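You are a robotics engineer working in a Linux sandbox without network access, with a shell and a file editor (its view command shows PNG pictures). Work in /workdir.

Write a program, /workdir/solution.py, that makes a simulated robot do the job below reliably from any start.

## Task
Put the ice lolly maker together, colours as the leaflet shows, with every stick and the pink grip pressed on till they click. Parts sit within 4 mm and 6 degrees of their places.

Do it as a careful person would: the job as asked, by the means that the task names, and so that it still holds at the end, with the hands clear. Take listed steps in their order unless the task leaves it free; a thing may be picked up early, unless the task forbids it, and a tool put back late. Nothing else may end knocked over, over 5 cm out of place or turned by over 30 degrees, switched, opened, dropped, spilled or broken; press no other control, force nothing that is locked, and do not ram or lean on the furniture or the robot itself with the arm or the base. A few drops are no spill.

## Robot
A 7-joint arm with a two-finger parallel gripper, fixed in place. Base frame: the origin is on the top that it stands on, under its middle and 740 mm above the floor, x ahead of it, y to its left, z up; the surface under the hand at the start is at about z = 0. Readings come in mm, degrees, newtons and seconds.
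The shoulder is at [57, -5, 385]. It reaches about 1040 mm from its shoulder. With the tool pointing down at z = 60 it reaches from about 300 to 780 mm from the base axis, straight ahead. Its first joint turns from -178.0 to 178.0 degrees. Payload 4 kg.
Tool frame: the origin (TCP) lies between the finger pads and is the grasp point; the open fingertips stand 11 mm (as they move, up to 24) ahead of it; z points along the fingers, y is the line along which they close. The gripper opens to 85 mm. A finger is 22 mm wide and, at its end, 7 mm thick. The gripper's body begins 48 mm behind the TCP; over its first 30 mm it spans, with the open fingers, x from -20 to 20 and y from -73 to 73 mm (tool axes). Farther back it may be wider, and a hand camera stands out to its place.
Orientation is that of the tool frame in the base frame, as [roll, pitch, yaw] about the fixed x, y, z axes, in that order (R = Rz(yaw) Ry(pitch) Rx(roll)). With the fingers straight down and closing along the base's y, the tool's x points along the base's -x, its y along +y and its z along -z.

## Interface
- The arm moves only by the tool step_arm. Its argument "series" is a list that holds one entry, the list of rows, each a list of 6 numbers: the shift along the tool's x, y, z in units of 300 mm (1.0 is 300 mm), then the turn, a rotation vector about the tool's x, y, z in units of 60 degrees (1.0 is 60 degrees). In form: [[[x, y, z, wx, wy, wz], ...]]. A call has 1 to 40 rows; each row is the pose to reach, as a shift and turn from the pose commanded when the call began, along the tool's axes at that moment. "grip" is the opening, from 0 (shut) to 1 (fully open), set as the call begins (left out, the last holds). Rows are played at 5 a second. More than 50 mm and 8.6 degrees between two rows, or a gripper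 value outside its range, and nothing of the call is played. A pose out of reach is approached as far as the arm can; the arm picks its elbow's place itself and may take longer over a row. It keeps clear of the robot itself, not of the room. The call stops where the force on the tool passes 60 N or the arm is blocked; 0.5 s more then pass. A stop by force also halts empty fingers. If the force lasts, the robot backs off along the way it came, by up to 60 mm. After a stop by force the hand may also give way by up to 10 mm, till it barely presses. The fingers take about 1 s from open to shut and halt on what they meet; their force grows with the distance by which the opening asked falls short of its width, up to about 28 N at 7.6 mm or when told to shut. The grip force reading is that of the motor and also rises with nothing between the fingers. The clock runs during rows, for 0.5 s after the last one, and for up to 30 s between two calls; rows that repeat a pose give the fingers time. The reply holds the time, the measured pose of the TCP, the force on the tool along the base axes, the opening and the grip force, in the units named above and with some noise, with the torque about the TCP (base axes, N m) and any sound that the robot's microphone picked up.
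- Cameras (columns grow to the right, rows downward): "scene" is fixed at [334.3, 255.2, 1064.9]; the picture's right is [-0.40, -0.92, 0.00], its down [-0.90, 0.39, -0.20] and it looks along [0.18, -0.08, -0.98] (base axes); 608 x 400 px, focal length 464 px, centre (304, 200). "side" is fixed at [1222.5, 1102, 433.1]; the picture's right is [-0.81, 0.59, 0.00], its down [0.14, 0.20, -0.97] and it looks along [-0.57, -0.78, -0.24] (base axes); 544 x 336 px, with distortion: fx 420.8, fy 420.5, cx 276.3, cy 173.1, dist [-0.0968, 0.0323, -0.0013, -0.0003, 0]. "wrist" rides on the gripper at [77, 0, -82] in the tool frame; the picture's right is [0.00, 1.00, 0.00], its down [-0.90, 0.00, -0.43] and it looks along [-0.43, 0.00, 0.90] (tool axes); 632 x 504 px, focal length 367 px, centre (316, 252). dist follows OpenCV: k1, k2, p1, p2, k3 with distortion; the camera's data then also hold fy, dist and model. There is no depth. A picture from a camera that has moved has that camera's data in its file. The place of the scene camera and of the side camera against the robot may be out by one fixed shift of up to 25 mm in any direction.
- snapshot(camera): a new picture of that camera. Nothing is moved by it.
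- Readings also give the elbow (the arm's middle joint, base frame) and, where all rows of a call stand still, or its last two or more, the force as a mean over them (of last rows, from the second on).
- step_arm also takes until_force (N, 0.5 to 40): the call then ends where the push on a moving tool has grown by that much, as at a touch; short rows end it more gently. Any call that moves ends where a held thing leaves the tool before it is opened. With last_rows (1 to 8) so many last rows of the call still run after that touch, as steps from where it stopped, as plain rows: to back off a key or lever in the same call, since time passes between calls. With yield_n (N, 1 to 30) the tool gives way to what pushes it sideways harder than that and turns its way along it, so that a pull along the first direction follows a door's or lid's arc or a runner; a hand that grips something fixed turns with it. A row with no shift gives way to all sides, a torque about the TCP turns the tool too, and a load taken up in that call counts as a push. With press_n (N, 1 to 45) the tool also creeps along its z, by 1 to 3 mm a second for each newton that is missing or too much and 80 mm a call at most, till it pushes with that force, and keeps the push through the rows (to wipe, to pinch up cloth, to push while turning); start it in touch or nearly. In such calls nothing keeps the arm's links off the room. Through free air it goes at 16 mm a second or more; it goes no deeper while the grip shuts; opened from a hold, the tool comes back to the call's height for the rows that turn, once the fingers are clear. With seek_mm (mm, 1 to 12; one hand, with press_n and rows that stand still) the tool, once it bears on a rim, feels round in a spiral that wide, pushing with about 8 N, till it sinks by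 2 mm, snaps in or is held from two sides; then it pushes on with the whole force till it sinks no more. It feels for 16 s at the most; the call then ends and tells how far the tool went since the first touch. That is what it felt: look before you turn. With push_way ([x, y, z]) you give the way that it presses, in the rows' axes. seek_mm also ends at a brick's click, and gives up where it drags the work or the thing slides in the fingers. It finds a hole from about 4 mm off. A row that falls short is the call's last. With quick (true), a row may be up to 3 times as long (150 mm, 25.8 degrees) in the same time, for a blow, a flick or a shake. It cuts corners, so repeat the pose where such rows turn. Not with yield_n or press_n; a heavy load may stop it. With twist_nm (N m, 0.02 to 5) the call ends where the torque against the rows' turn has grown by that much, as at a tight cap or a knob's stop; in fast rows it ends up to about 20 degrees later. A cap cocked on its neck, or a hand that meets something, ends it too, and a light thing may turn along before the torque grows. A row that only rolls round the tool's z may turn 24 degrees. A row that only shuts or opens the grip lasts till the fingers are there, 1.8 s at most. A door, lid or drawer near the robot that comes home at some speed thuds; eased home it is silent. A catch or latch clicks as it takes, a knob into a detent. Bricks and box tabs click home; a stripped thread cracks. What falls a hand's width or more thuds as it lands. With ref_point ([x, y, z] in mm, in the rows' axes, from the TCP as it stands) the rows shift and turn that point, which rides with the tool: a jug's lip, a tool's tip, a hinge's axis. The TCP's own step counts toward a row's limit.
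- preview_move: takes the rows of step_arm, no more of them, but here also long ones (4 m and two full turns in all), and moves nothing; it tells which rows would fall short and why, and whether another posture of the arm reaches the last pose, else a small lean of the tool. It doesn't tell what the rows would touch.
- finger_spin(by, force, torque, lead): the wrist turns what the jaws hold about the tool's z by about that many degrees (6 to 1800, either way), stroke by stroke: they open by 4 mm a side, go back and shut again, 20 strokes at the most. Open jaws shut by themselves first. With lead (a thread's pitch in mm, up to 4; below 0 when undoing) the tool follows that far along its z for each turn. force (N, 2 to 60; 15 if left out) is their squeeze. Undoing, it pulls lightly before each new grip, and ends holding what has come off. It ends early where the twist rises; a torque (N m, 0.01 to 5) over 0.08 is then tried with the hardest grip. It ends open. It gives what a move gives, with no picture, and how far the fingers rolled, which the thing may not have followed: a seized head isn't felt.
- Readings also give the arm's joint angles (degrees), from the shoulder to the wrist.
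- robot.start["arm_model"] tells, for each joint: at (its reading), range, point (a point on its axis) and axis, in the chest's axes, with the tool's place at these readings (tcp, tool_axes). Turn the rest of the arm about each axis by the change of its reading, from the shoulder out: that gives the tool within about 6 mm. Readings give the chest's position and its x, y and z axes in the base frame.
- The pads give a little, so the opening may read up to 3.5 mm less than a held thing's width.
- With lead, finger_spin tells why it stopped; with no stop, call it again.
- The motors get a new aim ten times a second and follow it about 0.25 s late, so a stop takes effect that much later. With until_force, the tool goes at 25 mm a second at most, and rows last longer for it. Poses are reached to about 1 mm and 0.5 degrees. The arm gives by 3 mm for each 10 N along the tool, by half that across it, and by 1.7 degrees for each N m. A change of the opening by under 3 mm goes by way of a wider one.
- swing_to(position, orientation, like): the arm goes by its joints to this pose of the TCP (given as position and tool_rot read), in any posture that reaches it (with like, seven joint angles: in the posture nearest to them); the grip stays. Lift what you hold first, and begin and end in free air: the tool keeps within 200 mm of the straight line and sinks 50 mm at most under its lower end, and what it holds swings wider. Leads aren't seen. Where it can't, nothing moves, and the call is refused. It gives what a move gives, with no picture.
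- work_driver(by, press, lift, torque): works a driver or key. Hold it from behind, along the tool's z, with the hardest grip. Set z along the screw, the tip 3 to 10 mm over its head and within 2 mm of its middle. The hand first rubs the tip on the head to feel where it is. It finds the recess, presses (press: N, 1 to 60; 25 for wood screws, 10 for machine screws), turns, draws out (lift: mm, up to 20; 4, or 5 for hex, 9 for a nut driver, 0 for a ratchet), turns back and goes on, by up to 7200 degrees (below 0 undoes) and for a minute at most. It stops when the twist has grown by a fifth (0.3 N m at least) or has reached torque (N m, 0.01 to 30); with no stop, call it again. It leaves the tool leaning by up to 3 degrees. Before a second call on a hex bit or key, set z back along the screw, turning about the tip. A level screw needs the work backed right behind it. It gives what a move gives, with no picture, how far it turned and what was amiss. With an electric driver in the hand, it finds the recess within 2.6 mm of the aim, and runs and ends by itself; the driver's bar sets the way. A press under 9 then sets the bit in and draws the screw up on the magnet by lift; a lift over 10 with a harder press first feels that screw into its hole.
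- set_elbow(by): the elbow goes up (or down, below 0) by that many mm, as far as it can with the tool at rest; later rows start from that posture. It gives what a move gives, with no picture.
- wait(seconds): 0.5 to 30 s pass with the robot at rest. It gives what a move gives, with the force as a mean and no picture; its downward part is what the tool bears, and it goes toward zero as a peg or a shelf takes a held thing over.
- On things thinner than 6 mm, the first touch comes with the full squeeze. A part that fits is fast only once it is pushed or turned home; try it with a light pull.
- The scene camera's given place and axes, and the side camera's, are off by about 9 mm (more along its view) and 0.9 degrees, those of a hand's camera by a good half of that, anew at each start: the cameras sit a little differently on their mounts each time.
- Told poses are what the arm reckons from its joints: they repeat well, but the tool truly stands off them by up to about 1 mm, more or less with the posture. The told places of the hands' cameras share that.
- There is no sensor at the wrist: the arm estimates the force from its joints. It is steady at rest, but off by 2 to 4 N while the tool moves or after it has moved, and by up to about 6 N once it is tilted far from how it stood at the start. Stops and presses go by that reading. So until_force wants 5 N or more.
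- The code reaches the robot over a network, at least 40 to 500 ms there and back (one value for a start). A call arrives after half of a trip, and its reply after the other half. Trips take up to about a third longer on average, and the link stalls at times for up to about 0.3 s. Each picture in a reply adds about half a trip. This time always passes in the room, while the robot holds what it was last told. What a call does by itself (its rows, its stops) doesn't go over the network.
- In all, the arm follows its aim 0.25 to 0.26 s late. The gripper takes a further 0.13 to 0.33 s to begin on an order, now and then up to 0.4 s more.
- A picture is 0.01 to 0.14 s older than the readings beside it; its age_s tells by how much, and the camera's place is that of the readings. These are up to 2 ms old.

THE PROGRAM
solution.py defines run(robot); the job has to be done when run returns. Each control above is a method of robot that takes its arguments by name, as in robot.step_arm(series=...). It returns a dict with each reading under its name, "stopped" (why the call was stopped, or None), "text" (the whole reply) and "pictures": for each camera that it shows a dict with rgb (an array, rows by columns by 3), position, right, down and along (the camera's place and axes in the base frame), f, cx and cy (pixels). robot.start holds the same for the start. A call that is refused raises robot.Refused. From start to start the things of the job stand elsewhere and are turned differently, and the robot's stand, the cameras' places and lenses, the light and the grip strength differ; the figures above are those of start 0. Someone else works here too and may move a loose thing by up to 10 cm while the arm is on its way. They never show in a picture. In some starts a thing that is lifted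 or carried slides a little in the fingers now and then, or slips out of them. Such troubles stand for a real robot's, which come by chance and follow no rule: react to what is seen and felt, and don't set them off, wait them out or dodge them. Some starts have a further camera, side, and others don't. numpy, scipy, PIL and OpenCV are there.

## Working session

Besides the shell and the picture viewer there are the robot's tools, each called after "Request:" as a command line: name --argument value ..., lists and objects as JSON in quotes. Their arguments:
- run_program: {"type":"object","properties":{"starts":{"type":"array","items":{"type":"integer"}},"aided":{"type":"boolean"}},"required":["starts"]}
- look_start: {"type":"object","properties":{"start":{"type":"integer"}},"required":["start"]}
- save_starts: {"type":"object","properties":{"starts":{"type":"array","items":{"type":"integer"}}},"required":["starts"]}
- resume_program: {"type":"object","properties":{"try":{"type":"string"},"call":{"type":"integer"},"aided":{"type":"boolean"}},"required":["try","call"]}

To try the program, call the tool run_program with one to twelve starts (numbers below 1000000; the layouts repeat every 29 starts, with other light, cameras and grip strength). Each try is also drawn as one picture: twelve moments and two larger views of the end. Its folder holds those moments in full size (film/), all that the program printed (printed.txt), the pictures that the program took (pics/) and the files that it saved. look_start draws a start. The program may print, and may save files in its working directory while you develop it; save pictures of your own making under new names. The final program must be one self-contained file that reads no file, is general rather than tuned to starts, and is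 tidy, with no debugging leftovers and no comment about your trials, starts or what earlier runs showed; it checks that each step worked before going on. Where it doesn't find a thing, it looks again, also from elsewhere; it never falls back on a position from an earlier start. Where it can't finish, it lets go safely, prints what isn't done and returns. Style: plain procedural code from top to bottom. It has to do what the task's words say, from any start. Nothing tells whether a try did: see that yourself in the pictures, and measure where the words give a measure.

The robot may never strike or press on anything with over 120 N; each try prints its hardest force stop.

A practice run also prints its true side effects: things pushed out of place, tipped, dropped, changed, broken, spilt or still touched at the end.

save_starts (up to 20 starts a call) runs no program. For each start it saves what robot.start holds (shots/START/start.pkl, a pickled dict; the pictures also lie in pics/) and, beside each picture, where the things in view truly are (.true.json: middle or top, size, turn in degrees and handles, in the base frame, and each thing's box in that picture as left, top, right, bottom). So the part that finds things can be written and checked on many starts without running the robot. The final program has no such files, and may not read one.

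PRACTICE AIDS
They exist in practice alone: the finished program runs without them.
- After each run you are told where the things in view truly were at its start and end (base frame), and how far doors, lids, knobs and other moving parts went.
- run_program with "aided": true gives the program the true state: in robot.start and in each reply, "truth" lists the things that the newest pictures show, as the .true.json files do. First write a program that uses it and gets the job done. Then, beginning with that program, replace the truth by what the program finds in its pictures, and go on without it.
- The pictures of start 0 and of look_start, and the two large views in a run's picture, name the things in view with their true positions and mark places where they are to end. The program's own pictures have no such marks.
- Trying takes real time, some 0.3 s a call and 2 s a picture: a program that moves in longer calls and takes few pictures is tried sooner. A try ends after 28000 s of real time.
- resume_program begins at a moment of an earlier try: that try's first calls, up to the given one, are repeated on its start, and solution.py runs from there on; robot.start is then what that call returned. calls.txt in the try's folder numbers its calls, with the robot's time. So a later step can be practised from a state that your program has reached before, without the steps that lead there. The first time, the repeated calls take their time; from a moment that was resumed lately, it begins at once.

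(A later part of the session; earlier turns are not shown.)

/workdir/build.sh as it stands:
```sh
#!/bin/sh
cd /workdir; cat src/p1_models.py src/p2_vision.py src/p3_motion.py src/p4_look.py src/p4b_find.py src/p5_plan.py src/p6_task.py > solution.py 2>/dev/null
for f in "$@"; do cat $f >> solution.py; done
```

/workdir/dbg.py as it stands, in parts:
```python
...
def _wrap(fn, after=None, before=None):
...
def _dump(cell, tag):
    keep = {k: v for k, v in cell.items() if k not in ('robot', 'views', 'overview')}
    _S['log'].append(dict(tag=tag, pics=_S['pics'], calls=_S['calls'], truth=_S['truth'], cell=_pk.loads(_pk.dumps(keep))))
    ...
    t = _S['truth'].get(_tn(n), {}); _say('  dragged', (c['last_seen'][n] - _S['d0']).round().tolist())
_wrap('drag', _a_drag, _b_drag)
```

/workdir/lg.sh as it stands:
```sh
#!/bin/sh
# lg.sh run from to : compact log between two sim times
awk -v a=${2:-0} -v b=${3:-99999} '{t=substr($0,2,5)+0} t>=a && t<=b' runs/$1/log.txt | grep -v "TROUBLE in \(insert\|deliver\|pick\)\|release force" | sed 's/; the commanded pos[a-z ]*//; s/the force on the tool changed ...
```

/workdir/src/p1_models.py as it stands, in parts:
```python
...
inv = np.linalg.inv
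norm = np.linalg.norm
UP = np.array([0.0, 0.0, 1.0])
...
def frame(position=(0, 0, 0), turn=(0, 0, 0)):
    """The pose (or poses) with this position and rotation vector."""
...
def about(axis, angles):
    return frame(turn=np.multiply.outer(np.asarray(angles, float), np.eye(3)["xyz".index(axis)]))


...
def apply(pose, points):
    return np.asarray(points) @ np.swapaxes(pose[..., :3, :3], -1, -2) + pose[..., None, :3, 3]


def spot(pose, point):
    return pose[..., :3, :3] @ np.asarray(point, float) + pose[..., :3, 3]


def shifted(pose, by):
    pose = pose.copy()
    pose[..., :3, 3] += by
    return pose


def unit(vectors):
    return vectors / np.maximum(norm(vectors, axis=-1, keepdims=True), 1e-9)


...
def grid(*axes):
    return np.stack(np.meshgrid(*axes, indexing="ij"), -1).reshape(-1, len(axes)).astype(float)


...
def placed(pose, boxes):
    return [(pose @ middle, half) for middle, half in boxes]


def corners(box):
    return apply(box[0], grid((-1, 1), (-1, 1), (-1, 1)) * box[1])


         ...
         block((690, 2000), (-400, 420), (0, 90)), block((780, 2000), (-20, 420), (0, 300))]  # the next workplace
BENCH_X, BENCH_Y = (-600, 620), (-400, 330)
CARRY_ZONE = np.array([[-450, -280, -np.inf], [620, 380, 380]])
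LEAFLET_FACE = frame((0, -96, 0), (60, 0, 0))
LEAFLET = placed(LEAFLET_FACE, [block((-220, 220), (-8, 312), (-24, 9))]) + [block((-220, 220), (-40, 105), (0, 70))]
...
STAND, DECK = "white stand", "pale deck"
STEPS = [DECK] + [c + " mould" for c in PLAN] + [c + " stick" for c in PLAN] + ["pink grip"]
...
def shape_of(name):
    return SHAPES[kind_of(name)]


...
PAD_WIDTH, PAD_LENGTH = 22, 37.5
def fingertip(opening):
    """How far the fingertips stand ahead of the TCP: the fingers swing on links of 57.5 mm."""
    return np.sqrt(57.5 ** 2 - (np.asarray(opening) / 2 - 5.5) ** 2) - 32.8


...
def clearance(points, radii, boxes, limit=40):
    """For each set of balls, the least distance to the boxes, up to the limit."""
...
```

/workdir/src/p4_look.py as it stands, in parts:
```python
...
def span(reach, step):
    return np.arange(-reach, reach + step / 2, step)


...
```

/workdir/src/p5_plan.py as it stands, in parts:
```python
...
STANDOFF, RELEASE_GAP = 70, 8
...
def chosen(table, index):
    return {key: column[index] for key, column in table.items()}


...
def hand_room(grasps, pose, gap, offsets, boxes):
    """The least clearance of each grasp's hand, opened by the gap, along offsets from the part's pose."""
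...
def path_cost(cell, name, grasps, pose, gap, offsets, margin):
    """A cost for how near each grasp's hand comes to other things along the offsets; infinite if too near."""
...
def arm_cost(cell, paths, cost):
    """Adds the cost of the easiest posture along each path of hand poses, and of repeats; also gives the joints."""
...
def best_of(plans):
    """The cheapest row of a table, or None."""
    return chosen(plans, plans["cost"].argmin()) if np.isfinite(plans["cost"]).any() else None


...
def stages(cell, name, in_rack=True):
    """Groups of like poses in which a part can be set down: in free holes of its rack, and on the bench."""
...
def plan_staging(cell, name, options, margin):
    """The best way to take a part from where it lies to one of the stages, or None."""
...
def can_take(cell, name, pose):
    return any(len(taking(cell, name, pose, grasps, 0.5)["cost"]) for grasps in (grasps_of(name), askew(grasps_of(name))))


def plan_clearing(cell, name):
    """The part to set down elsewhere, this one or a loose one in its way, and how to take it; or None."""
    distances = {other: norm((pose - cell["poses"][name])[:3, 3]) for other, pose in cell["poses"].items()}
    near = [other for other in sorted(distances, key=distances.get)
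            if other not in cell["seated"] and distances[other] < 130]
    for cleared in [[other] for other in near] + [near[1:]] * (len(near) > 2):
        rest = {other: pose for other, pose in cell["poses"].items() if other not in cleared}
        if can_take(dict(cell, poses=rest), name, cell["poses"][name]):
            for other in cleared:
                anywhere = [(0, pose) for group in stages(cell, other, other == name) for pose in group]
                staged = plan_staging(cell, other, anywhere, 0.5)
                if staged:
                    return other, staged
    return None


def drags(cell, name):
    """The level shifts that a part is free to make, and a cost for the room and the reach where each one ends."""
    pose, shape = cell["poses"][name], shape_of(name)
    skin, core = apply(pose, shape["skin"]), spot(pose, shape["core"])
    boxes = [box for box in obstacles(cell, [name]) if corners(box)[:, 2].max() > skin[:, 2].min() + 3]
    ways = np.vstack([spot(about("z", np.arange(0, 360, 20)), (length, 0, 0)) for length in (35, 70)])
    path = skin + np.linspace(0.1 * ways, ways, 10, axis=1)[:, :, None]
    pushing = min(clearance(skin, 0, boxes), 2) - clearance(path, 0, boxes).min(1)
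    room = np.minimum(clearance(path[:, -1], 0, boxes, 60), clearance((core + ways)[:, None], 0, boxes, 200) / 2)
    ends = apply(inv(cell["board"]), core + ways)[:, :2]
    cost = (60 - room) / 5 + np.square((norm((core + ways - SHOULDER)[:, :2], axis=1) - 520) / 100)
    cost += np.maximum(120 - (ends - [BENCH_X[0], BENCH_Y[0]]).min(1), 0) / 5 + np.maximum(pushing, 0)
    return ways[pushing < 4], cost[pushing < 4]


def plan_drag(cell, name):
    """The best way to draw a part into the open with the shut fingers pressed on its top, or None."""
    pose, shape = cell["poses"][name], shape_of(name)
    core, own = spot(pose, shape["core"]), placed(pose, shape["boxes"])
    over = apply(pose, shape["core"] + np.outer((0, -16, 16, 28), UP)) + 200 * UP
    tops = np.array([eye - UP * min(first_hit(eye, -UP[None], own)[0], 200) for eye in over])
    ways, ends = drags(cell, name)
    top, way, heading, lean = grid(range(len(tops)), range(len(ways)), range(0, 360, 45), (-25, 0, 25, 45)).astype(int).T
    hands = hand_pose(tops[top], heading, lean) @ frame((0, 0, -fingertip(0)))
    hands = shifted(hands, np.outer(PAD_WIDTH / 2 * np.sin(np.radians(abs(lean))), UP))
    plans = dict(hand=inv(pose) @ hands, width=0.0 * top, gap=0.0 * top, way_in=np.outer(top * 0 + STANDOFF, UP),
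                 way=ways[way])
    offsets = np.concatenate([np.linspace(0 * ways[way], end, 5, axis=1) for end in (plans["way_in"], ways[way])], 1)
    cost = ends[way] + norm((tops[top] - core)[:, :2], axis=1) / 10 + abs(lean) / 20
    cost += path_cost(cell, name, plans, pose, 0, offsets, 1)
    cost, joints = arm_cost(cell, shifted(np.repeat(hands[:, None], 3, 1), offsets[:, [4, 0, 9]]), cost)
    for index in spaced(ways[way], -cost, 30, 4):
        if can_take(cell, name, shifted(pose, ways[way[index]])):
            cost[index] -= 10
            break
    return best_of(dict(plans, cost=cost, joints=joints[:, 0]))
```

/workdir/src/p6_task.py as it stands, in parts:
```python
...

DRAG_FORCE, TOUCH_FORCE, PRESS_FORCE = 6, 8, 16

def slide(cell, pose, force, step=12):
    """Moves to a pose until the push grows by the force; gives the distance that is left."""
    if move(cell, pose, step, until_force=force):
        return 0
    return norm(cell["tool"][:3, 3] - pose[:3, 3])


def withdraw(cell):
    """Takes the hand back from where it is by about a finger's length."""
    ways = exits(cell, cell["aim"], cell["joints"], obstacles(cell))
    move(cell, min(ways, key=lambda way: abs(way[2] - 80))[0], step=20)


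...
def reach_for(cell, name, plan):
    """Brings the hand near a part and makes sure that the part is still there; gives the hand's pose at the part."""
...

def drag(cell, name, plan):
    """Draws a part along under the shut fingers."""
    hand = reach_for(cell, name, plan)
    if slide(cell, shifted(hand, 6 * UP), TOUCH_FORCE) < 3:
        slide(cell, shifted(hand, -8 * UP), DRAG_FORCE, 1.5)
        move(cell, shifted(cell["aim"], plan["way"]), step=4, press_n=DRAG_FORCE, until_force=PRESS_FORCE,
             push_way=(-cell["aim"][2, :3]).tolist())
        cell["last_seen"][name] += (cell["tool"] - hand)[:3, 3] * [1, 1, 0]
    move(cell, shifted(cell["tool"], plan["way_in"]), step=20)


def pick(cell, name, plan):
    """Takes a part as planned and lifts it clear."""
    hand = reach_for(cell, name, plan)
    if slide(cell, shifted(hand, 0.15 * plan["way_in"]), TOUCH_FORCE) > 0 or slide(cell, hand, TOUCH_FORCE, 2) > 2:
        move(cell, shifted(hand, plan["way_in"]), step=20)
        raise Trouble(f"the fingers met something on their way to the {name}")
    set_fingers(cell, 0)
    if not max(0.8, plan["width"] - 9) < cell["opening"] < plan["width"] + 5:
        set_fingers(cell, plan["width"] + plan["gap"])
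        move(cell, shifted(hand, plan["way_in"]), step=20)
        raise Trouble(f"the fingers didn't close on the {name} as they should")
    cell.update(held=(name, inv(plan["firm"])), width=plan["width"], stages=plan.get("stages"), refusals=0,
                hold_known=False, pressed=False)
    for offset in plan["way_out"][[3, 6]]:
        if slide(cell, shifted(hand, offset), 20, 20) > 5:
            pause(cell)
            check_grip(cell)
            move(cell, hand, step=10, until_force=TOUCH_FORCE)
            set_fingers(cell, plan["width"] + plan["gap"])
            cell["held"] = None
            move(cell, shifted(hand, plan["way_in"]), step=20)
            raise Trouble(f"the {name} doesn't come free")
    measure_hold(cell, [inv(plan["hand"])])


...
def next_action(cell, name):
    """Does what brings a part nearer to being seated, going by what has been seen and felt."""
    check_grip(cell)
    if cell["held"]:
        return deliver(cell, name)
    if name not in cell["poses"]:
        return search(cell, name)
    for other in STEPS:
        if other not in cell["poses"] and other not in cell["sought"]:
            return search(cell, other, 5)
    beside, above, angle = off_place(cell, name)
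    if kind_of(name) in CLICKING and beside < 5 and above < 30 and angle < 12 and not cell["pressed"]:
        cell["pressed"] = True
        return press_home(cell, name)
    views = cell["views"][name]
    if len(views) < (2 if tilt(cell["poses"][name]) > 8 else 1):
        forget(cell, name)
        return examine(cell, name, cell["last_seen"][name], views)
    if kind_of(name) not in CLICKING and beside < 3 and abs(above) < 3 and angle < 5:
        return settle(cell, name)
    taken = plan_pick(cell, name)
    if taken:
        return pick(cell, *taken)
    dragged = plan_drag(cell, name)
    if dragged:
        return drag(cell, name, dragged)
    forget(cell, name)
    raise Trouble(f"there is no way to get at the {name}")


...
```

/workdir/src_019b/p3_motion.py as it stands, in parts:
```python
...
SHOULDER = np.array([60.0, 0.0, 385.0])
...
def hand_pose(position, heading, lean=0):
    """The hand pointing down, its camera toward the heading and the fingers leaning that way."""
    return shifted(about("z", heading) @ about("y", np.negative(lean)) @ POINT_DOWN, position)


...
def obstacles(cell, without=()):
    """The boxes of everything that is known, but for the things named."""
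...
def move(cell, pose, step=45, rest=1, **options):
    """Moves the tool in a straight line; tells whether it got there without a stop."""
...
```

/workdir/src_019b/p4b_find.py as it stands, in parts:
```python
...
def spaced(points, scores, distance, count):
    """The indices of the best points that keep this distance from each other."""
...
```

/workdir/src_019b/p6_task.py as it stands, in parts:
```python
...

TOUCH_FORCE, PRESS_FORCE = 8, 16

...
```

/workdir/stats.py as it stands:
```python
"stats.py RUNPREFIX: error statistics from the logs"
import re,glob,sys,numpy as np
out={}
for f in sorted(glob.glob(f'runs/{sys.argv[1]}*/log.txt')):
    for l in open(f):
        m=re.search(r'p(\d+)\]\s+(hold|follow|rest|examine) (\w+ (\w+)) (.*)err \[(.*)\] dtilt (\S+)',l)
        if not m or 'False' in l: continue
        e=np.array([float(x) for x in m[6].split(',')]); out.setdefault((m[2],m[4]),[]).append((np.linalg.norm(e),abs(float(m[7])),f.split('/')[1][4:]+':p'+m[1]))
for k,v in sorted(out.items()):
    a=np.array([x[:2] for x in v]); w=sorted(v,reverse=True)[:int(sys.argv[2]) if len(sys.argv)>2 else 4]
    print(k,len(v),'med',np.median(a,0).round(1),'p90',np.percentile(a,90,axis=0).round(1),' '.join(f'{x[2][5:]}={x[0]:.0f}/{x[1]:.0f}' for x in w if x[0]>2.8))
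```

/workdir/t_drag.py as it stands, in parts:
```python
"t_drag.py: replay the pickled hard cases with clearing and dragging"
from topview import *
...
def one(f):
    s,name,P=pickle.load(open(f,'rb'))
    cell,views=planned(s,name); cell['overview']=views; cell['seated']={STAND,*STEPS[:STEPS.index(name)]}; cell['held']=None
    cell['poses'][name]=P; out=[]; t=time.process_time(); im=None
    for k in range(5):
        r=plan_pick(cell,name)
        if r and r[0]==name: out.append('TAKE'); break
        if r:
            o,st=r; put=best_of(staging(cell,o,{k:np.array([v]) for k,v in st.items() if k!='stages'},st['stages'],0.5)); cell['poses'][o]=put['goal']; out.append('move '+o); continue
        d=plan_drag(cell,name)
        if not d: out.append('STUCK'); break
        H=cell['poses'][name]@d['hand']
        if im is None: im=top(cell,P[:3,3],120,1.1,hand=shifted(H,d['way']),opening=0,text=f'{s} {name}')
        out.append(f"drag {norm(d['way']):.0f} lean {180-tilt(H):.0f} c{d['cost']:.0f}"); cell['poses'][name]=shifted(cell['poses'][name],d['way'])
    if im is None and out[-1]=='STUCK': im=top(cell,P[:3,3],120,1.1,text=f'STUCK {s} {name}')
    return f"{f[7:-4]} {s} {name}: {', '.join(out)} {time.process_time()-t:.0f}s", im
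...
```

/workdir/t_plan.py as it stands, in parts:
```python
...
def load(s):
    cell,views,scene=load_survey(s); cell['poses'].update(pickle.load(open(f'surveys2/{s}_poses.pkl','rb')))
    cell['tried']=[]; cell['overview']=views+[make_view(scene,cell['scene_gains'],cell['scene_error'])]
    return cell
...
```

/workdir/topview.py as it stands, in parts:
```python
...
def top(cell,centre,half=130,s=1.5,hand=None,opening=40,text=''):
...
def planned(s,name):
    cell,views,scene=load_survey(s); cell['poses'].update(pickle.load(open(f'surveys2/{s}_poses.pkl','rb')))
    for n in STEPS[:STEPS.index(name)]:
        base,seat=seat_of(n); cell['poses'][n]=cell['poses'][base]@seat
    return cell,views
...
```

```bash
cd /workdir; for r in runs/020*; do echo == $r; grep -A9 " DRAG" $r/log.txt | grep "DRAG\|dragged\|found\|follow.*False\|! " | sed 's/; the commanded pos[a-z ]*//; s/the force on the tool changed by as much as was asked/FORCE/; s/\.0\([],]\)/\1/g; s/, /,/g; s/  */ /g' | cut -c1-130 | grep -v "FORCE \[\] *\[" ; done
```

```text
== runs/020_start62
[ 684 c297 p59] DRAG orange stick tilt 102 lean 25 cost 2.4 [18,-30,0]
[ 702 c303 p60] ! step_arm stopped in row 7: FORCE[] [-0.5,-1.6,1.5]
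[ 706 c305 p60] dragged [19,-31,-0]
[ 722 c311 p62] found orange stick tilt 102 [112,35,34] off [-18,31] err [0.8,0.3,0.9] dtilt -0.2
[ 722 c311 p62] DRAG orange stick tilt 102 lean 0 cost 2.4 [18,-30,0]
[ 743 c317 p63] ! step_arm stopped in row 6: FORCE[] [0.8,-2.2,1.9]
[ 748 c319 p63] dragged [18,-31,0]
[ 756 c324 p65] found orange stick tilt 102 [112,35,35] off [-18,31] err [0.9,0.2,1.2] dtilt 0.1
[ 756 c324 p65] DRAG orange stick tilt 102 lean 0 cost 2.3 [18,-30,0]
[ 786 c331 p66] ! step_arm stopped in row 6: FORCE[] [-0.1,-1.5,3.7]
[ 791 c333 p66] dragged [18,-30,0]
[ 800 c337 p68] found orange stick tilt 102 [112,35,34] off [-18,31] err [0.6,0.3,0.9] dtilt 0.3
[ 826 c344 p69] ! step_arm stopped in row 1: the held thing left the tool[] [-0.8,-2,1.5]
[ 1041 c429 p87] DRAG yellow stick tilt 133 lean 0 cost -4.3 [54,-45,0]
[ 1060 c435 p88] ! step_arm stopped in row 8: FORCE[] [1.2,-1.8,0.6]
[ 1067 c437 p88] dragged [53,-45,0]
[ 1076 c441 p90] found yellow stick tilt 180 [356,169,40] off [-32,23] err [1,0.6,1.2] dtilt -0.2
== runs/020_start64
[ 400 c185 p39] DRAG purple mould tilt 83 lean 0 cost -2.2 [27,-22,0]
[ 421 c192 p40] ! step_arm stopped in row 6: FORCE[] [0,-0.2,1.6]
[ 425 c194 p40] dragged [28,-23,0]
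[ 432 c198 p42] found purple mould tilt 84 [-71,127,43] off [-21,12] err [0.5,-1.6,-0.8] dtilt -0.0
[ 585 c265 p55] DRAG red stick tilt 103 lean 0 cost -5.5 [-35,-61,0]
[ 603 c271 p56] ! step_arm stopped in row 4: FORCE[] [1.1,0,1.4]
[ 609 c273 p56] dragged [-35,-60,0]
[ 622 c277 p58] found red stick tilt 102 [468,77,14] off [30,54] err [0.6,-1.5,0.1] dtilt 0.2
[ 825 c356 p74] DRAG orange stick tilt 133 lean 25 cost 0.9 [-35,-61,0]
[ 847 c363 p75] ! step_arm stopped in row 8: FORCE[] [0.3,-1.2,0.4]
[ 849 c364 p75] ! step_arm stopped in row 8: FORCE[] [0.3,-2.3,-0.7]
[ 851 c365 p75] dragged [-7,-17,-0]
[ 858 c369 p77] found orange stick tilt 135 [413,35,30] off [7,18] err [0.3,-1.2,-1.2] dtilt 2.2
== runs/020_start69
[ 206 c99 p22] DRAG orange mould tilt 83 lean 0 cost 2.9 [-54,-45,0]
[ 233 c108 p23] dragged [-53,-45,0]
[ 248 c115 p26] found orange mould tilt 86 [-116,-220,13] off [-2,-1] err [0.2,0.2,-0.1] dtilt -0.8
[ 610 c294 p61] DRAG orange stick tilt 109 lean 0 cost -0.3 [12,-69,0]
[ 626 c300 p62] ! step_arm stopped in row 8: FORCE[] [-0.1,-1.2,2.6]
[ 632 c302 p62] dragged [13,-69,0]
[ 638 c306 p64] found orange stick tilt 102 [80,100,35] off [-11,73] err [-0.7,0.1,1] dtilt 0.4
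[ 829 c385 p81] DRAG yellow stick tilt 102 lean 0 cost -10.0 [-18,-30,0]
[ 842 c391 p82] ! step_arm stopped in row 5: FORCE[] [-0.8,-0.5,1.9]
[ 846 c393 p82] dragged [-18,-30,0]
[ 852 c397 p84] found yellow stick tilt 102 [502,255,14] off [21,27] err [-0.9,0.8,0.5] dtilt 0.3
== runs/020_start71
[ 163 c77 p18] DRAG orange mould tilt 84 lean 25 cost 4.8 [12,-69,0]
[ 175 c81 p19] follow orange mould False [0,0] 2 [198,46] err [-0.7,-0.1,1.5] dtilt -2.6
[ 192 c88 p21] found orange mould tilt 86 [-265,-198,13] off [0,1] err [-0.4,0.4,0.8] dtilt -1.1
[ 525 c244 p51] DRAG purple mould tilt 87 lean 25 cost -4.4 [35,61,0]
[ 548 c252 p52] ! step_arm stopped in row 9: FORCE[] [-0.4,1.3,0.9]
[ 554 c254 p52] dragged [34,61,0]
[ 563 c258 p54] found purple mould tilt 86 [-215,-52,65] off [-34,-59] err [-0,0.4,2.3] dtilt -0.7
[ 574 c261 p55] follow purple mould False [0,0] 2 [222,29] err [-0,0.4,2.3] dtilt -0.7
[ 785 c359 p74] DRAG red stick tilt 102 lean 0 cost -9.8 [-66,-24,0]
[ 802 c365 p75] ! step_arm stopped in row 6: FORCE[] [-0.4,0,1]
[ 808 c367 p75] dragged [-66,-24,0]
[ 813 c371 p77] found red stick tilt 102 [181,-213,14] off [62,23] err [0.1,0.1,0.5] dtilt 0.1
== runs/020_start74
[ 231 c97 p22] DRAG orange mould tilt 87 lean 0 cost -0.9 [-54,45,0]
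[ 257 c104 p23] ! step_arm stopped in row 9: FORCE[] [-0.6,-0.3,0.9]
[ 263 c106 p23] dragged [-54,46,-0]
[ 273 c110 p25] found orange mould tilt 85 [-171,-211,16] off [-72,30] err [0.4,0.1,2.8] dtilt -2.4
[ 291 c114 p26] follow orange mould False [0,0] 2 [148,80] err [0.4,0.1,2.8] dtilt -2.4
[ 683 c277 p57] DRAG red stick tilt 102 lean 0 cost -10.0 [-6,-34,0]
[ 699 c283 p58] ! step_arm stopped in row 5: FORCE[] [-0.2,-0.6,0.3]
[ 704 c285 p58] dragged [-6,-35,-0]
[ 710 c289 p60] found red stick tilt 98 [379,254,18] off [7,32] err [0.2,0.2,3.7] dtilt -3.8
[ 893 c362 p73] DRAG orange stick tilt 103 lean 0 cost -10.0 [33,-12,0]
[ 920 c369 p74] ! step_arm stopped in row 5: FORCE[] [0.4,-0.4,0.9]
[ 924 c371 p74] dragged [33,-12,0]
[ 934 c375 p76] found orange stick tilt 103 [-105,-301,15] off [-29,20] err [-0.8,0.8,1.1] dtilt 1.0
== runs/020_start80
[ 340 c161 p34] DRAG blue mould tilt 87 lean 0 cost -6.2 [-66,24,0]
[ 362 c168 p35] ! step_arm stopped in row 8: FORCE[] [-2.3,2.4,0.6]
[ 369 c170 p35] dragged [-67,24,0]
[ 375 c174 p37] found blue mould tilt 86 [-216,12,63] off [63,-22] err [0.1,-0.4,0.4] dtilt -0.6
[ 398 c183 p38] ! step_arm stopped in row 3: the held thing left the tool[] [-3.1,-1,0.3]
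[ 863 c392 p76] DRAG blue stick tilt 102 lean 25 cost -6.2 [66,-24,0]
[ 877 c398 p77] ! step_arm stopped in row 6: FORCE[] [-1.2,0.8,2]
[ 883 c400 p77] dragged [66,-24,0]
[ 893 c404 p79] found blue stick tilt 102 [401,68,35] off [-64,23] err [-0.5,-0.4,1.7] dtilt 0.3
[ 1020 c460 p90] DRAG purple stick tilt 102 lean 0 cost -10.0 [35,61,0]
[ 1034 c466 p91] ! step_arm stopped in row 5: FORCE[] [-2.3,1.1,0.8]
[ 1040 c468 p91] dragged [35,60,0]
[ 1048 c472 p93] found purple stick tilt 102 [454,243,15] off [-38,-66] err [-0.6,-0.3,0.9] dtilt 0.0
```

```bash
cd /workdir && for r in runs/020*; do echo == $r; grep "TROUBLE\|REFUSED\|SEEK\|PRESS\|RELOC\|showing\|pop\|blocked" $r/log.txt | grep -v "TROUBLE in \(insert\|deliver\|set_down\|measure\)" | grep -v "slipped\|isn't where" | cut -c1-170; done; python stats.py 020 3
```

```text
== runs/020_start62
[  830 c346 p69]  TROUBLE in pick the fingers didn't close on the orange stick as they should
[  896 c371 p74]    ! step_arm stopped in row 5: the arm was blocked (hand on something outside); the commanded pose is n []  [-0.1, -2.7, 0.5]
[ 1242 c507 p101]    REFUSED swing_to [41.0, 55.0, 15.0, 90.0, 27.0, 81.0, -64.0] [65.0, 69.0, 0.0, 89.0, 73.0, 103.0, 21.0] it found no way there; nothing moved
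[ 1246 c508 p101]    REFUSED swing_to [53.0, 62.0, 7.0, 89.0, 50.0, 92.0, -21.0] [65.0, 69.0, 0.0, 89.0, 73.0, 103.0, 21.0] it found no way there; nothing moved
[ 1393 c568 p112]    REFUSED swing_to [33.0, 50.0, 1.0, 108.0, 39.0, 71.0, -42.0] [61.0, 66.0, 0.0, 122.0, 73.0, 94.0, -8.0] it found no way there; nothing moved
== runs/020_start64
[  656 c288 p59]  TROUBLE in travel the arm stopped on its way
[ 1187 c507 p101]    REFUSED swing_to [43.0, 55.0, 33.0, 112.0, 13.0, 73.0, -21.0] [68.0, 72.0, 0.0, 99.0, 68.0, 99.0, 8.0] it found no way there; nothing moved
[ 1286 c559 p109]  TROUBLE in travel the arm stopped on its way
== runs/020_start69
== runs/020_start71
== runs/020_start74
[ 1249 c505 p99]    REFUSED swing_to [40.0, 63.0, 1.0, 87.0, 55.0, 93.0, -20.0] [65.0, 69.0, 0.0, 89.0, 73.0, 103.0, 21.0] it found no way there; nothing moved
== runs/020_start80
[  495 c227 p46]  TROUBLE in travel the arm stopped on its way
[  796 c359 p70]    REFUSED swing_to [38.0, 49.0, -37.0, 116.0, 63.0, 74.0, -17.0] [108.0, 62.0, 0.0, 106.0, 74.0, 99.0, 12.0] it found no way there; nothing moved
[ 1153 c518 p101]    REFUSED swing_to [85.0, 32.0, -4.0, 100.0, 32.0, 53.0, 71.0] [88.0, 24.0, 0.0, 92.0, 22.0, 65.0, 82.0] it found no way there; nothing moved
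[ 1155 c519 p101]    REFUSED swing_to [84.0, 28.0, -6.0, 95.0, 29.0, 60.0, 75.0] [88.0, 24.0, 0.0, 92.0, 22.0, 65.0, 82.0] it found no way there; nothing moved
[ 1157 c520 p101]    REFUSED swing_to [84.0, 26.0, -7.0, 94.0, 28.0, 63.0, 77.0] [88.0, 24.0, 0.0, 92.0, 22.0, 65.0, 82.0] it found no way there; nothing moved
[ 1158 c521 p101]    REFUSED swing_to [86.0, 25.0, -4.0, 93.0, 25.0, 64.0, 79.0] [88.0, 24.0, 0.0, 92.0, 22.0, 65.0, 82.0] it found no way there; nothing moved
[ 1158 c521 p101]    REFUSED swing_to [86.0, 25.0, -4.0, 93.0, 25.0, 64.0, 79.0] [87.0, 25.0, -2.0, 93.0, 24.0, 64.0, 81.0] it found no way there; nothing moved
[ 1158 c521 p101]    REFUSED swing_to [86.0, 25.0, -4.0, 93.0, 25.0, 64.0, 79.0] [86.0, 25.0, -3.0, 93.0, 25.0, 64.0, 80.0] it found no way there; nothing moved
[ 1160 c522 p101]    REFUSED swing_to [86.0, 25.0, -4.0, 93.0, 25.0, 64.0, 79.0] [87.0, 25.0, -2.0, 93.0, 24.0, 64.0, 81.0] it found no way there; nothing moved
[ 1161 c523 p101]    REFUSED swing_to [85.0, 25.0, -4.0, 93.0, 25.0, 64.0, 80.0] [88.0, 24.0, 0.0, 92.0, 22.0, 65.0, 82.0] it found no way there; nothing moved
[ 1161 c523 p101]    REFUSED swing_to [85.0, 25.0, -4.0, 93.0, 25.0, 64.0, 80.0] [87.0, 25.0, -2.0, 92.0, 24.0, 64.0, 81.0] it found no way there; nothing moved
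[ 1163 c524 p101]    REFUSED swing_to [85.0, 25.0, -4.0, 92.0, 25.0, 65.0, 80.0] [88.0, 24.0, 0.0, 92.0, 22.0, 65.0, 82.0] it found no way there; nothing moved
('examine', 'grip') 3 med [1.  0.5] p90 [1.4 0.9] 
('examine', 'mould') 28 med [0.9 0.4] p90 [2.  1.7] 69:p22=5/4 74:p25=3/2
('examine', 'stick') 46 med [1.1 0.2] p90 [1.7 0.8] 74:p60=4/4
('follow', 'deck') 84 med [0.7 0.1] p90 [1.5 0.3] 
('follow', 'grip') 9 med [1.  0.3] p90 [1.4 0.5] 
('follow', 'mould') 64 med [0.9 0.3] p90 [1.7 1. ] 69:p23=5/4
('follow', 'stick') 79 med [1.1 0.3] p90 [1.7 0.7] 74:p61=3/3
('hold', 'deck') 12 med [0.9 0.1] p90 [1.3 0.3] 
('hold', 'grip') 18 med [1.2 0.5] p90 [1.8 1.8] 
('hold', 'mould') 102 med [1.1 0.4] p90 [1.7 0.8] 
('hold', 'stick') 117 med [1.1 0.4] p90 [1.7 0.8] 
('rest', 'deck') 6 med [0.9 0.1] p90 [1.6 0.2] 
('rest', 'grip') 7 med [1.1 0.4] p90 [1.2 3.2] 
('rest', 'mould') 42 med [1.2 0.4] p90 [1.7 0.9] 71:p66=4/0
('rest', 'stick') 50 med [1.4 0.4] p90 [2.7 0.9] 71:p113=4/0 71:p93=3/0 64:p103=3/0
```

```bash
cd /workdir && ./lg.sh 020_start62 800 935; echo; ./lg.sh 020_start64 640 660;  ./lg.sh 020_start64 1270 1290; ./lg.sh 020_start80 470 500
```

```text
[ 800 c337 p68] examine orange stick True err [0.6,0.3,0.9] dtilt 0.3
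[ 800 c337 p68] found orange stick tilt 102 [112,35,34] off [-18,31] err [0.6,0.3,0.9] dtilt 0.3
[ 800 c337 p68] PICK orange stick tilt 102 w10.0 lean 90 skew 20 world 14 gap 18 cost 16.5 slide 0 STAGE
[ 817 c340 p69] follow orange stick True [0,0] 3 [213,13] err [0.6,0.3,0.9] dtilt 0.3
[ 826 c344 p69] ! step_arm stopped in row 1: the held thing left the tool[] [-0.8,-2,1.5]
[ 831 c347 p69] SEARCH orange stick
[ 842 c351 p71] examine orange stick True err [1.1,0.7,1] dtilt 0.3
[ 842 c351 p71] found orange stick tilt 102 [111,38,34] off [3,-1] err [1.1,0.7,1] dtilt 0.3
[ 842 c351 p71] PICK orange stick tilt 102 w24.3 lean 64 skew 12 world 40 gap 9 cost 18.5 slide 0 STAGE
[ 862 c355 p72] follow orange stick True [0.2,0.2] 3 [256,8] err [1.4,0.6,1] dtilt 0.3
[ 876 c362 p73] hold orange stick op 25.2 merit 0.96 [-0.1,-1.2,0.2,-11.9,0.1,-0.2] [223,11] err [1.4,0.2,0.9] dtilt 0.3
[ 876 c362 p73] set_down 0.8 tilt 0 [175,10,82]
[ 891 c369 p74] hold orange stick op 25.2 merit 0.93 [-0.2,-0,0.6,0.1,0.2,-0.3] [213,20] err [0.5,0.2,0.3] dtilt 0.5
[ 896 c371 p74] ! step_arm stopped in row 5: the arm was blocked (hand on something outside)[] [-0.1,-2.7,0.5]
[ 901 c375 p75] rest orange stick tilt 9 [173.7,10.4] 1 err [-0.2,1.5,-0.4] dtilt 0.2
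[ 907 c378 p76] examine orange stick True err [0.5,0.2,0.5] dtilt -0.0
[ 907 c378 p76] PICK orange stick tilt 9 w12.0 lean 16 skew 0 world 7 gap 18 cost 0.1 slide 0 
[ 921 c381 p77] follow orange stick True [0.3,0.2] 3 [148,0] err [0.6,0,0.7] dtilt -0.0
[ 935 c388 p78] hold orange stick op 12.1 merit 0.87 [0.1,0,3.8,-0.4,-2.9,-0] [88,9] err [1.2,0,1.1] dtilt 0.4
[ 935 c388 p78] insert 0.0

[ 640 c280 p59] follow red stick True [0.3,0.7] 3 [204,9] err [0.7,-1.4,-0.2] dtilt 0.3
[ 653 c286 p59] TROUBLE in measure_hold the red stick has slipped out of the fingers
[ 655 c287 p59] SEARCH red stick
[ 656 c288 p59] ! swing_to the held thing left the tool[] [-0.2,0.1,0.6]
[ 656 c288 p59] TROUBLE in travel the arm stopped on its way
[ 1272 c551 p109] hold pink grip op 72.0 merit 0.89 [-0.6,-0.5,0.3,0.2,-0.3,0.1] [174,31] err [1.5,-0.4,-0.4] dtilt 0.6
[ 1272 c551 p109] insert 0.0
[ 1277 c554 p109] DROP pink grip [206,-37,157]
[ 1285 c558 p109] SEARCH pink grip
[ 1286 c559 p109] ! swing_to the held thing left the tool[] [-0.3,-0.4,-1.7]
[ 1286 c559 p109] TROUBLE in travel the arm stopped on its way
[ 476 c218 p45] follow blue mould True [0,0] 2 [104,80] err [-0.6,-0.1,0.2] dtilt 0.1
[ 489 c225 p46] hold blue mould op 49.9 merit 0.85 [0,-0.5,0.1,-0.3,-0.7,0.3] [62,94] err [-0.8,-0.2,0.5] dtilt 0.7
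[ 489 c225 p46] insert 2.1
[ 495 c227 p46] ! swing_to the held thing left the tool['heard: thud'] [-4.4,2.3,1.4]
[ 495 c227 p46] TROUBLE in travel the arm stopped on its way
[ 499 c229 p46] SEARCH blue mould
```

```bash
cd /workdir && python - <<'EOF'
p='src/p5_plan.py'; s=open(p).read()
a=s.index('def drags(cell, name):')
s=s[:a]+'''def shifts(cell, name):
    """The level shifts that a part is free to make, and a cost for the room and the reach where each one ends."""
    pose, shape = cell["poses"][name], shape_of(name)
    skin, core = apply(pose, shape["skin"]), spot(pose, shape["core"])
    boxes = [box for box in obstacles(cell, [name]) if corners(box)[:, 2].max() > skin[:, 2].min() + 3]
    ways = np.vstack([spot(about("z", np.arange(0, 360, 20)), (length, 0, 0)) for length in (35, 75)])
    path = skin + np.linspace(0.1 * ways, ways, 10, axis=1)[:, :, None]
    overlap = min(clearance(skin, 0, boxes), 2) - clearance(path, 0, boxes).min(1)
    room = np.minimum(clearance(path[:, -1], 0, boxes, 60), clearance((core + ways)[:, None], 0, boxes, 200) / 2)
    ends = apply(inv(cell["board"]), core + ways)[:, :2]
    cost = (60 - room) / 5 + np.square((norm((core + ways - SHOULDER)[:, :2], axis=1) - 520) / 100)
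    cost += np.maximum(120 - (ends - [BENCH_X[0], BENCH_Y[0]]).min(1), 0) / 5 + np.maximum(overlap, 0)
    return ways[overlap < 4], cost[overlap < 4]


def plan_push(cell, name):
    """The best way to push a part into the open with the shut fingers, or None."""
    pose, shape = cell["poses"][name], shape_of(name)
    skin, core = apply(pose, shape["skin"]), spot(pose, shape["core"])
    ways, ends = shifts(cell, name)
    way, aside, rise, heading, lean = grid(range(len(ways)), (0, -16, 16), (4, 14), range(0, 360, 45), (-25, 0, 25, 45)).T
    ways, ends = ways[way.astype(int)], ends[way.astype(int)]
    ahead, left = unit(ways), np.cross(UP, unit(ways))
    tips = np.r_[core[:2], skin[:, 2].min()] + aside[:, None] * left + np.outer(rise, UP)
    along, across, above = np.einsum("ank,nmk->anm", [ahead, left, 0 * left + UP], skin - tips[:, None])
    behind = np.where((abs(across) < 16) & (above > -2), -along, 0).max(1) + PAD_WIDTH / 2 + 8
    tips += np.outer(PAD_WIDTH / 2 * np.sin(np.radians(abs(lean))), UP) - behind[:, None] * ahead
    hands = hand_pose(tips, heading, lean) @ frame((0, 0, -fingertip(0)))
    plans = dict(hand=inv(pose) @ hands, width=0 * way, gap=0 * way, way_in=0 * ways + STANDOFF * UP,
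                 way=ways + 8 * ahead)
    offsets = np.concatenate([np.linspace(0 * ways, plans[end], 5, axis=1) for end in ("way_in", "way")], 1)
    met = ((abs(across) < 8) & (above > 3)).any(1)
    clear = hand_room(plans, pose, 0, offsets[:, :3], placed(pose, shape["boxes"])) > 1.5
    plans = chosen(dict(plans, offsets=offsets, cost=ends + abs(aside) / 8 + rise / 10 + abs(lean) / 20), met & clear)
    cost = plans["cost"] + path_cost(cell, name, plans, pose, 0, plans["offsets"], 1)
    paths = shifted(np.repeat((pose @ plans["hand"])[:, None], 3, 1), plans["offsets"][:, [4, 0, 9]])
    cost, joints = arm_cost(cell, paths, cost)
    for index in spaced(plans["way"], -cost, 30, 4):
        if can_take(cell, name, shifted(pose, plans["way"][index])):
            cost[index] -= 10
            break
    return best_of(dict(plans, cost=cost, joints=joints[:, 0]))
'''
open(p,'w').write(s)
p='src/p6_task.py'; s=open(p).read()
a=s.index('def drag(cell'); b=s.index('def pick(cell')
s=s[:a]+'''def push(cell, name, plan):
    """Pushes a part along with the shut fingers."""
    hand = reach_for(cell, name, plan)
    if slide(cell, hand, TOUCH_FORCE, 4) < 3:
        slide(cell, shifted(hand, plan["way"]), TOUCH_FORCE, 4)
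        cell["last_seen"][name] += (cell["tool"] - hand)[:3, 3]
        move(cell, shifted(cell["tool"], -5 * unit(plan["way"])), rest=0)
    withdraw(cell)


'''+s[b:]
s=s.replace("DRAG_FORCE, TOUCH_FORCE, PRESS_FORCE = 6, 8, 16","TOUCH_FORCE, PRESS_FORCE = 8, 16")
s=s.replace('''    dragged = plan_drag(cell, name)
    if dragged:
        return drag(cell, name, dragged)
''','''    pushed = plan_push(cell, name)
    if pushed:
        return push(cell, name, pushed)
''')
open(p,'w').write(s)
s=open('dbg.py').read().replace("_wrap('drag'","_wrap('push'"); open('dbg.py','w').write(s)
s=open('t_drag.py').read().replace("plan_drag","plan_push").replace("hand=shifted(H,d['way'])","hand=H").replace("im=top(cell,P[:3,3],120,1.1,hand=H,opening=0,text=f'{s} {name}')","im=top(cell,P[:3,3],120,1.1,hand=H,opening=0,text=f'{s} {name}'); w=inv(cell['board'])[:3,:3]@d['way']; cv2.arrowedLine(im,(132,132),(int(132+1.1*w[0]),int(132-1.1*w[1])),(255,0,255),2)"); open('t_drag.py','w').write(s)
EOF
./build.sh; export OMP_NUM_THREADS=1 OPENBLAS_NUM_THREADS=1; time python t_drag.py v/fall_mould_0_{1,16,23,26,33,34,45,47,56,6}.pkl v/fall_stick_0_{19,22,24,51}.pkl
```

```text
mould_0_1 7 green mould: drag 43 lean 25 c21, STUCK 17s
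mould_0_16 12 orange mould: drag 83 lean 25 c11, TAKE 10s
mould_0_23 26 green mould: drag 83 lean 25 c10, TAKE 15s
mould_0_26 11 red mould: drag 43 lean 25 c20, STUCK 13s
mould_0_33 17 yellow mould: STUCK 4s
mould_0_34 7 yellow mould: drag 83 lean 45 c11, TAKE 9s
mould_0_45 1 blue mould: move orange stick, STUCK 17s
mould_0_47 2 yellow mould: drag 83 lean 25 c7, TAKE 6s
mould_0_56 28 blue mould: STUCK 4s
mould_0_6 7 orange mould: drag 43 lean 25 c20, TAKE 12s
stick_0_19 19 red stick: STUCK 11s
stick_0_22 10 green stick: STUCK 8s
stick_0_24 17 yellow stick: drag 43 lean 45 c27, STUCK 12s
stick_0_51 14 green stick: drag 83 lean 25 c13, TAKE 15s
real	1m24.089s
user	2m29.363s
sys	0m5.064s
```

View /workdir/v/a.png

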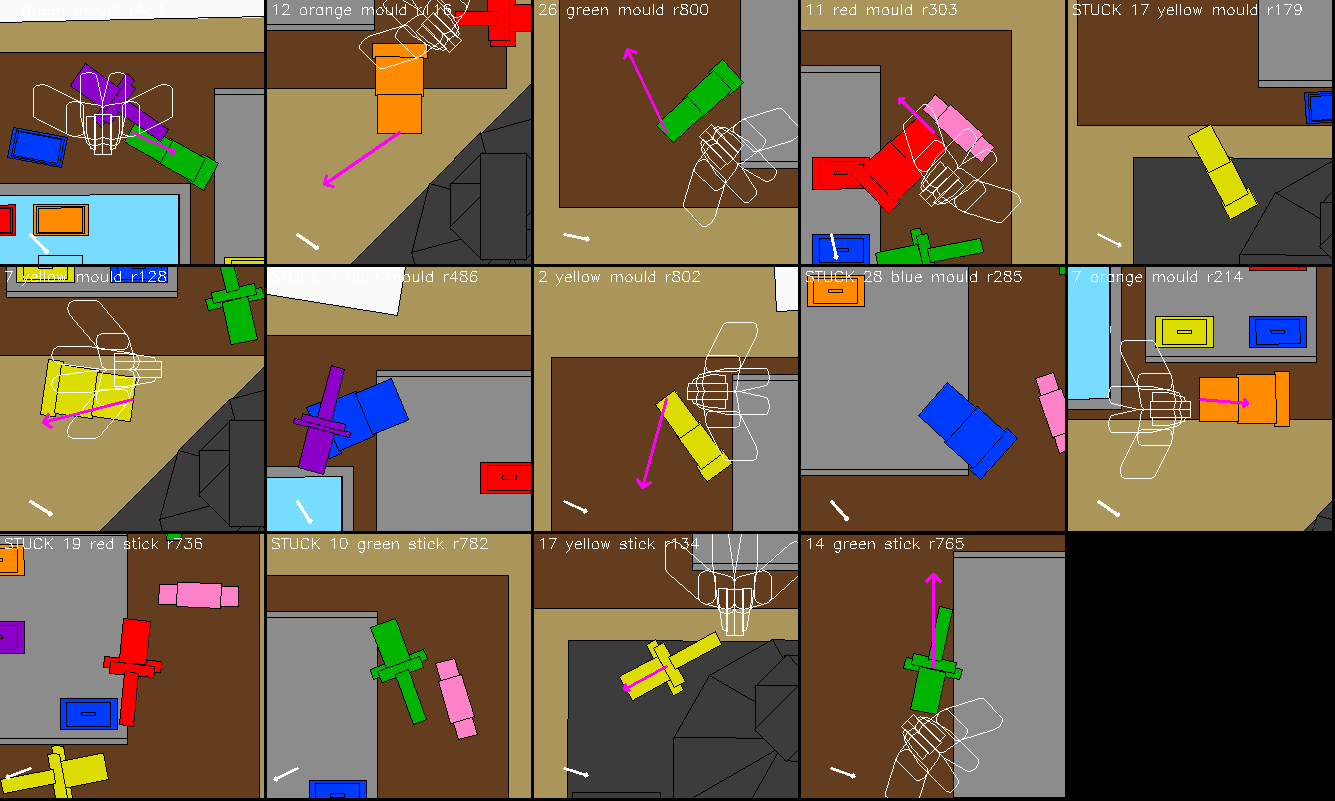

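```bash
cd /workdir && python - <<'EOF'
p='src/p5_plan.py'; s=open(p).read()
a=s.index('def plan_clearing(cell, name):'); b=s.index('def plan_push(cell, name):')
s=s[:a]+'''def plan_clearing(cell, name):
    """The part to set down elsewhere, this one or a loose one in its way, and how to take it; or None."""
    pose = cell["poses"][name]
    gaps = {other: clearance(apply(pose, shape_of(name)["skin"]), 0, placed(there, shape_of(other)["boxes"]), 100)
            for other, there in cell["poses"].items() if other not in cell["seated"] and other != name}
    for other in [name] + sorted((other for other in gaps if gaps[other] < 80), key=gaps.get):
        rest = {third: there for third, there in cell["poses"].items() if third != other}
        if gaps.get(other, 0) < 25 or can_take(dict(cell, poses=rest), name, pose):
            anywhere = [(0, stage) for group in stages(cell, other, other == name) for stage in group]
            staged = plan_staging(cell, other, anywhere, 0.5)
            if staged:
                return other, staged
    return None


def shifts(cell, name):
    """The level shifts that a part is free to make and that leave it no worse off, with a cost for where each ends."""
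    pose, shape = cell["poses"][name], shape_of(name)
    skin, core = apply(pose, shape["skin"]), spot(pose, shape["core"])
    boxes = [box for box in obstacles(cell, [name]) if corners(box)[:, 2].max() > skin[:, 2].min() + 3]
    ways = np.vstack([0 * UP] + [spot(about("z", np.arange(0, 360, 20)), (length, 0, 0)) for length in (35, 75)])
    path = skin + np.linspace(0.1 * ways, ways, 10, axis=1)[:, :, None]
    overlap = min(clearance(skin, 0, boxes), 2) - clearance(path, 0, boxes).min(1)
    columns = path[:, -1, :, None] + np.outer(np.arange(0, 80, 10), UP)
    cost = (60 - clearance(columns, 0, boxes, 60).mean(1)) / 4 + np.maximum(overlap, 0)
    cost += np.square((norm((core + ways - SHOULDER)[:, :2], axis=1) - 520) / 100)
    cost += np.maximum(120 - (apply(inv(cell["board"]), core + ways)[:, :2] - BENCH_CORNER).min(1), 0) / 5
    useful = (overlap < 4) & (cost < cost[0] + 1) & ways.any(1)
    return ways[useful], cost[useful]


'''+s[b:]
s=s.replace("[BENCH_X[0], BENCH_Y[0]]","BENCH_CORNER")
open(p,'w').write(s)
p='src/p1_models.py'; s=open(p).read()
s=s.replace("BENCH_X, BENCH_Y = (-600, 620), (-400, 330)\n","BENCH_X, BENCH_Y = (-600, 620), (-400, 330)\nBENCH_CORNER = np.array([BENCH_X[0], BENCH_Y[0]])\n")
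open(p,'w').write(s)
EOF
./build.sh; export OMP_NUM_THREADS=1 OPENBLAS_NUM_THREADS=1; time python t_drag.py
```

```text
mould_0_1 7 green mould: move purple stick, STUCK 14s
mould_0_16 12 orange mould: drag 83 lean 25 c8, TAKE 9s
mould_0_17 22 orange mould: move blue stick, move pink grip, TAKE 15s
mould_0_18 18 orange mould: move blue mould, move green mould, TAKE 14s
mould_0_21 20 green mould: move blue stick, TAKE 10s
mould_0_23 26 green mould: drag 83 lean 25 c5, TAKE 13s
mould_0_25 7 red mould: move green stick, TAKE 10s
mould_0_26 11 red mould: move red stick, move pink grip, drag 43 lean 25 c20, STUCK 28s
mould_0_29 3 orange mould: move purple mould, TAKE 11s
mould_0_33 17 yellow mould: STUCK 4s
mould_0_34 7 yellow mould: drag 83 lean 45 c7, TAKE 8s
mould_0_37 27 green mould: move pink grip, TAKE 10s
mould_0_43 3 blue mould: move red stick, TAKE 9s
mould_0_45 1 blue mould: move orange stick, STUCK 15s
mould_0_47 2 yellow mould: drag 83 lean 25 c2, TAKE 6s
mould_0_56 28 blue mould: STUCK 4s
mould_0_59 13 green mould: move orange stick, TAKE 9s
mould_0_6 7 orange mould: drag 43 lean 25 c18, TAKE 12s
mould_0_8 26 orange mould: move green stick, TAKE 14s
stick_0_19 19 red stick: move blue stick, STUCK 15s
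stick_0_22 10 green stick: move pink grip, STUCK 17s
stick_0_24 17 yellow stick: drag 43 lean 45 c38, STUCK 11s
stick_0_5 23 purple stick: move pink grip, TAKE 14s
stick_0_51 14 green stick: drag 83 lean 25 c10, TAKE 12s
real	2m25.672s
user	4m39.766s
sys	0m5.733s
```

```bash
cd /workdir && export OMP_NUM_THREADS=1 OPENBLAS_NUM_THREADS=1; cat > a_tmp.py <<'EOF'
from topview import *
import inspect as I
s,name,P=pickle.load(open('v/fall_mould_0_1.pkl','rb'))
cell,views=planned(s,name); cell['overview']=views; cell['seated']={STAND,*STEPS[:STEPS.index(name)]}; cell['held']=None
cell['poses'][name]=P; del cell['poses']['purple stick']
w,c=shifts(cell,name); B=inv(cell['board'])[:3,:3]
print(np.c_[(w@B.T)[:,:2].round(),c.round(1)].tolist())
src=I.getsource(S.plan_push).replace("(0, -16, 16)","(0, -16, 16, -32, 32)").replace('    paths = shifted','    print(met.sum(),(met&clear).sum(),np.isfinite(cost).sum())\n    paths = shifted').replace('    for index','    print(np.isfinite(cost).sum())\n    for index')
exec(src,S.__dict__); d=S.plan_push(cell,name); print(d and (B@d['way'],d['cost']))
EOF
python a_tmp.py
```

```text
[[-25.0, 25.0, 5.199999809265137], [-32.0, 15.0, 6.800000190734863], [9.0, 34.0, 9.5], [-3.0, 35.0, 7.099999904632568], [-15.0, 32.0, 5.300000190734863], [-53.0, 53.0, 1.7000000476837158], [-68.0, 32.0, 6.099999904632568], [-6.0, 75.0, 6.400000095367432], [-32.0, 68.0, 2.700000047683716]]
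2496 1430 0
0
None
```

```bash
cd /workdir && export OMP_NUM_THREADS=1 OPENBLAS_NUM_THREADS=1; python - <<'EOF'
p='src/p5_plan.py'; s=open(p).read()
s=s.replace('''    way, aside, rise, heading, lean = grid(range(len(ways)), (0, -16, 16), (4, 14), range(0, 360, 45), (-25, 0, 25, 45)).T
''','''    way, aside, rise, heading, lean = grid(range(len(ways)), span(32, 16), (4, 14, 30), range(0, 360, 30),
                                           (-25, 0, 25, 45)).T
''').replace("PAD_WIDTH / 2 + 8","PAD_WIDTH / 2 + 5").replace("ways + 8 * ahead","ways + 6 * ahead")
s=s.replace('''    clear = hand_room(plans, pose, 0, offsets[:, :3], placed(pose, shape["boxes"])) > 1.5
    plans = chosen(dict(plans, offsets=offsets, cost=ends + abs(aside) / 8 + rise / 10 + abs(lean) / 20), met & clear)
''','''    plans = chosen(dict(plans, offsets=offsets, cost=ends + abs(aside) / 8 + rise / 10 + abs(lean) / 20), met)
    plans = chosen(plans, hand_room(plans, pose, 0, plans["offsets"][:, :3], placed(pose, shape["boxes"])) > 1.5)
''')
open(p,'w').write(s)
EOF
./build.sh; /usr/bin/time -f "%M kB %e s" python t_drag.py v/fall_mould_0_{1,26,45,56,6,34}.pkl v/fall_stick_0_{19,22,24,51}.pkl
```

```text
bash: /usr/bin/time: No such file or directory
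```

```bash
cd /workdir && export OMP_NUM_THREADS=1 OPENBLAS_NUM_THREADS=1; cat > a_tmp.py <<'EOF'
import t_drag,resource,sys
for f in sys.argv[1:]: print(t_drag.one(f)[0],resource.getrusage(0).ru_maxrss//1000,'MB',flush=True)
EOF
python a_tmp.py v/fall_mould_0_{1,26,45,56,34}.pkl & python a_tmp.py v/fall_stick_0_{19,22,24,51}.pkl; wait
```

```text
stick_0_19 19 red stick: move blue stick, drag 41 lean 25 c18, TAKE 21s 588 MB
mould_0_1 7 green mould: move purple stick, drag 41 lean 25 c18, drag 81 lean 25 c1, TAKE 26s 687 MB
stick_0_22 10 green stick: move pink grip, drag 81 lean 25 c9, TAKE 23s 704 MB
stick_0_24 17 yellow stick: drag 41 lean 45 c38, STUCK 13s 710 MB
mould_0_26 11 red mould: move red stick, move pink grip, drag 81 lean 25 c17, drag 81 lean 0 c-3, TAKE 33s 719 MB
stick_0_51 14 green stick: drag 81 lean 25 c6, TAKE 13s 710 MB
mould_0_45 1 blue mould: move orange stick, STUCK 15s 719 MB
mould_0_56 28 blue mould: drag 81 lean 25 c26, drag 41 lean 25 c24, drag 41 lean 45 c28, move orange stick, STUCK 27s 719 MB
mould_0_34 7 yellow mould: drag 81 lean 45 c7, TAKE 9s 719 MB
```

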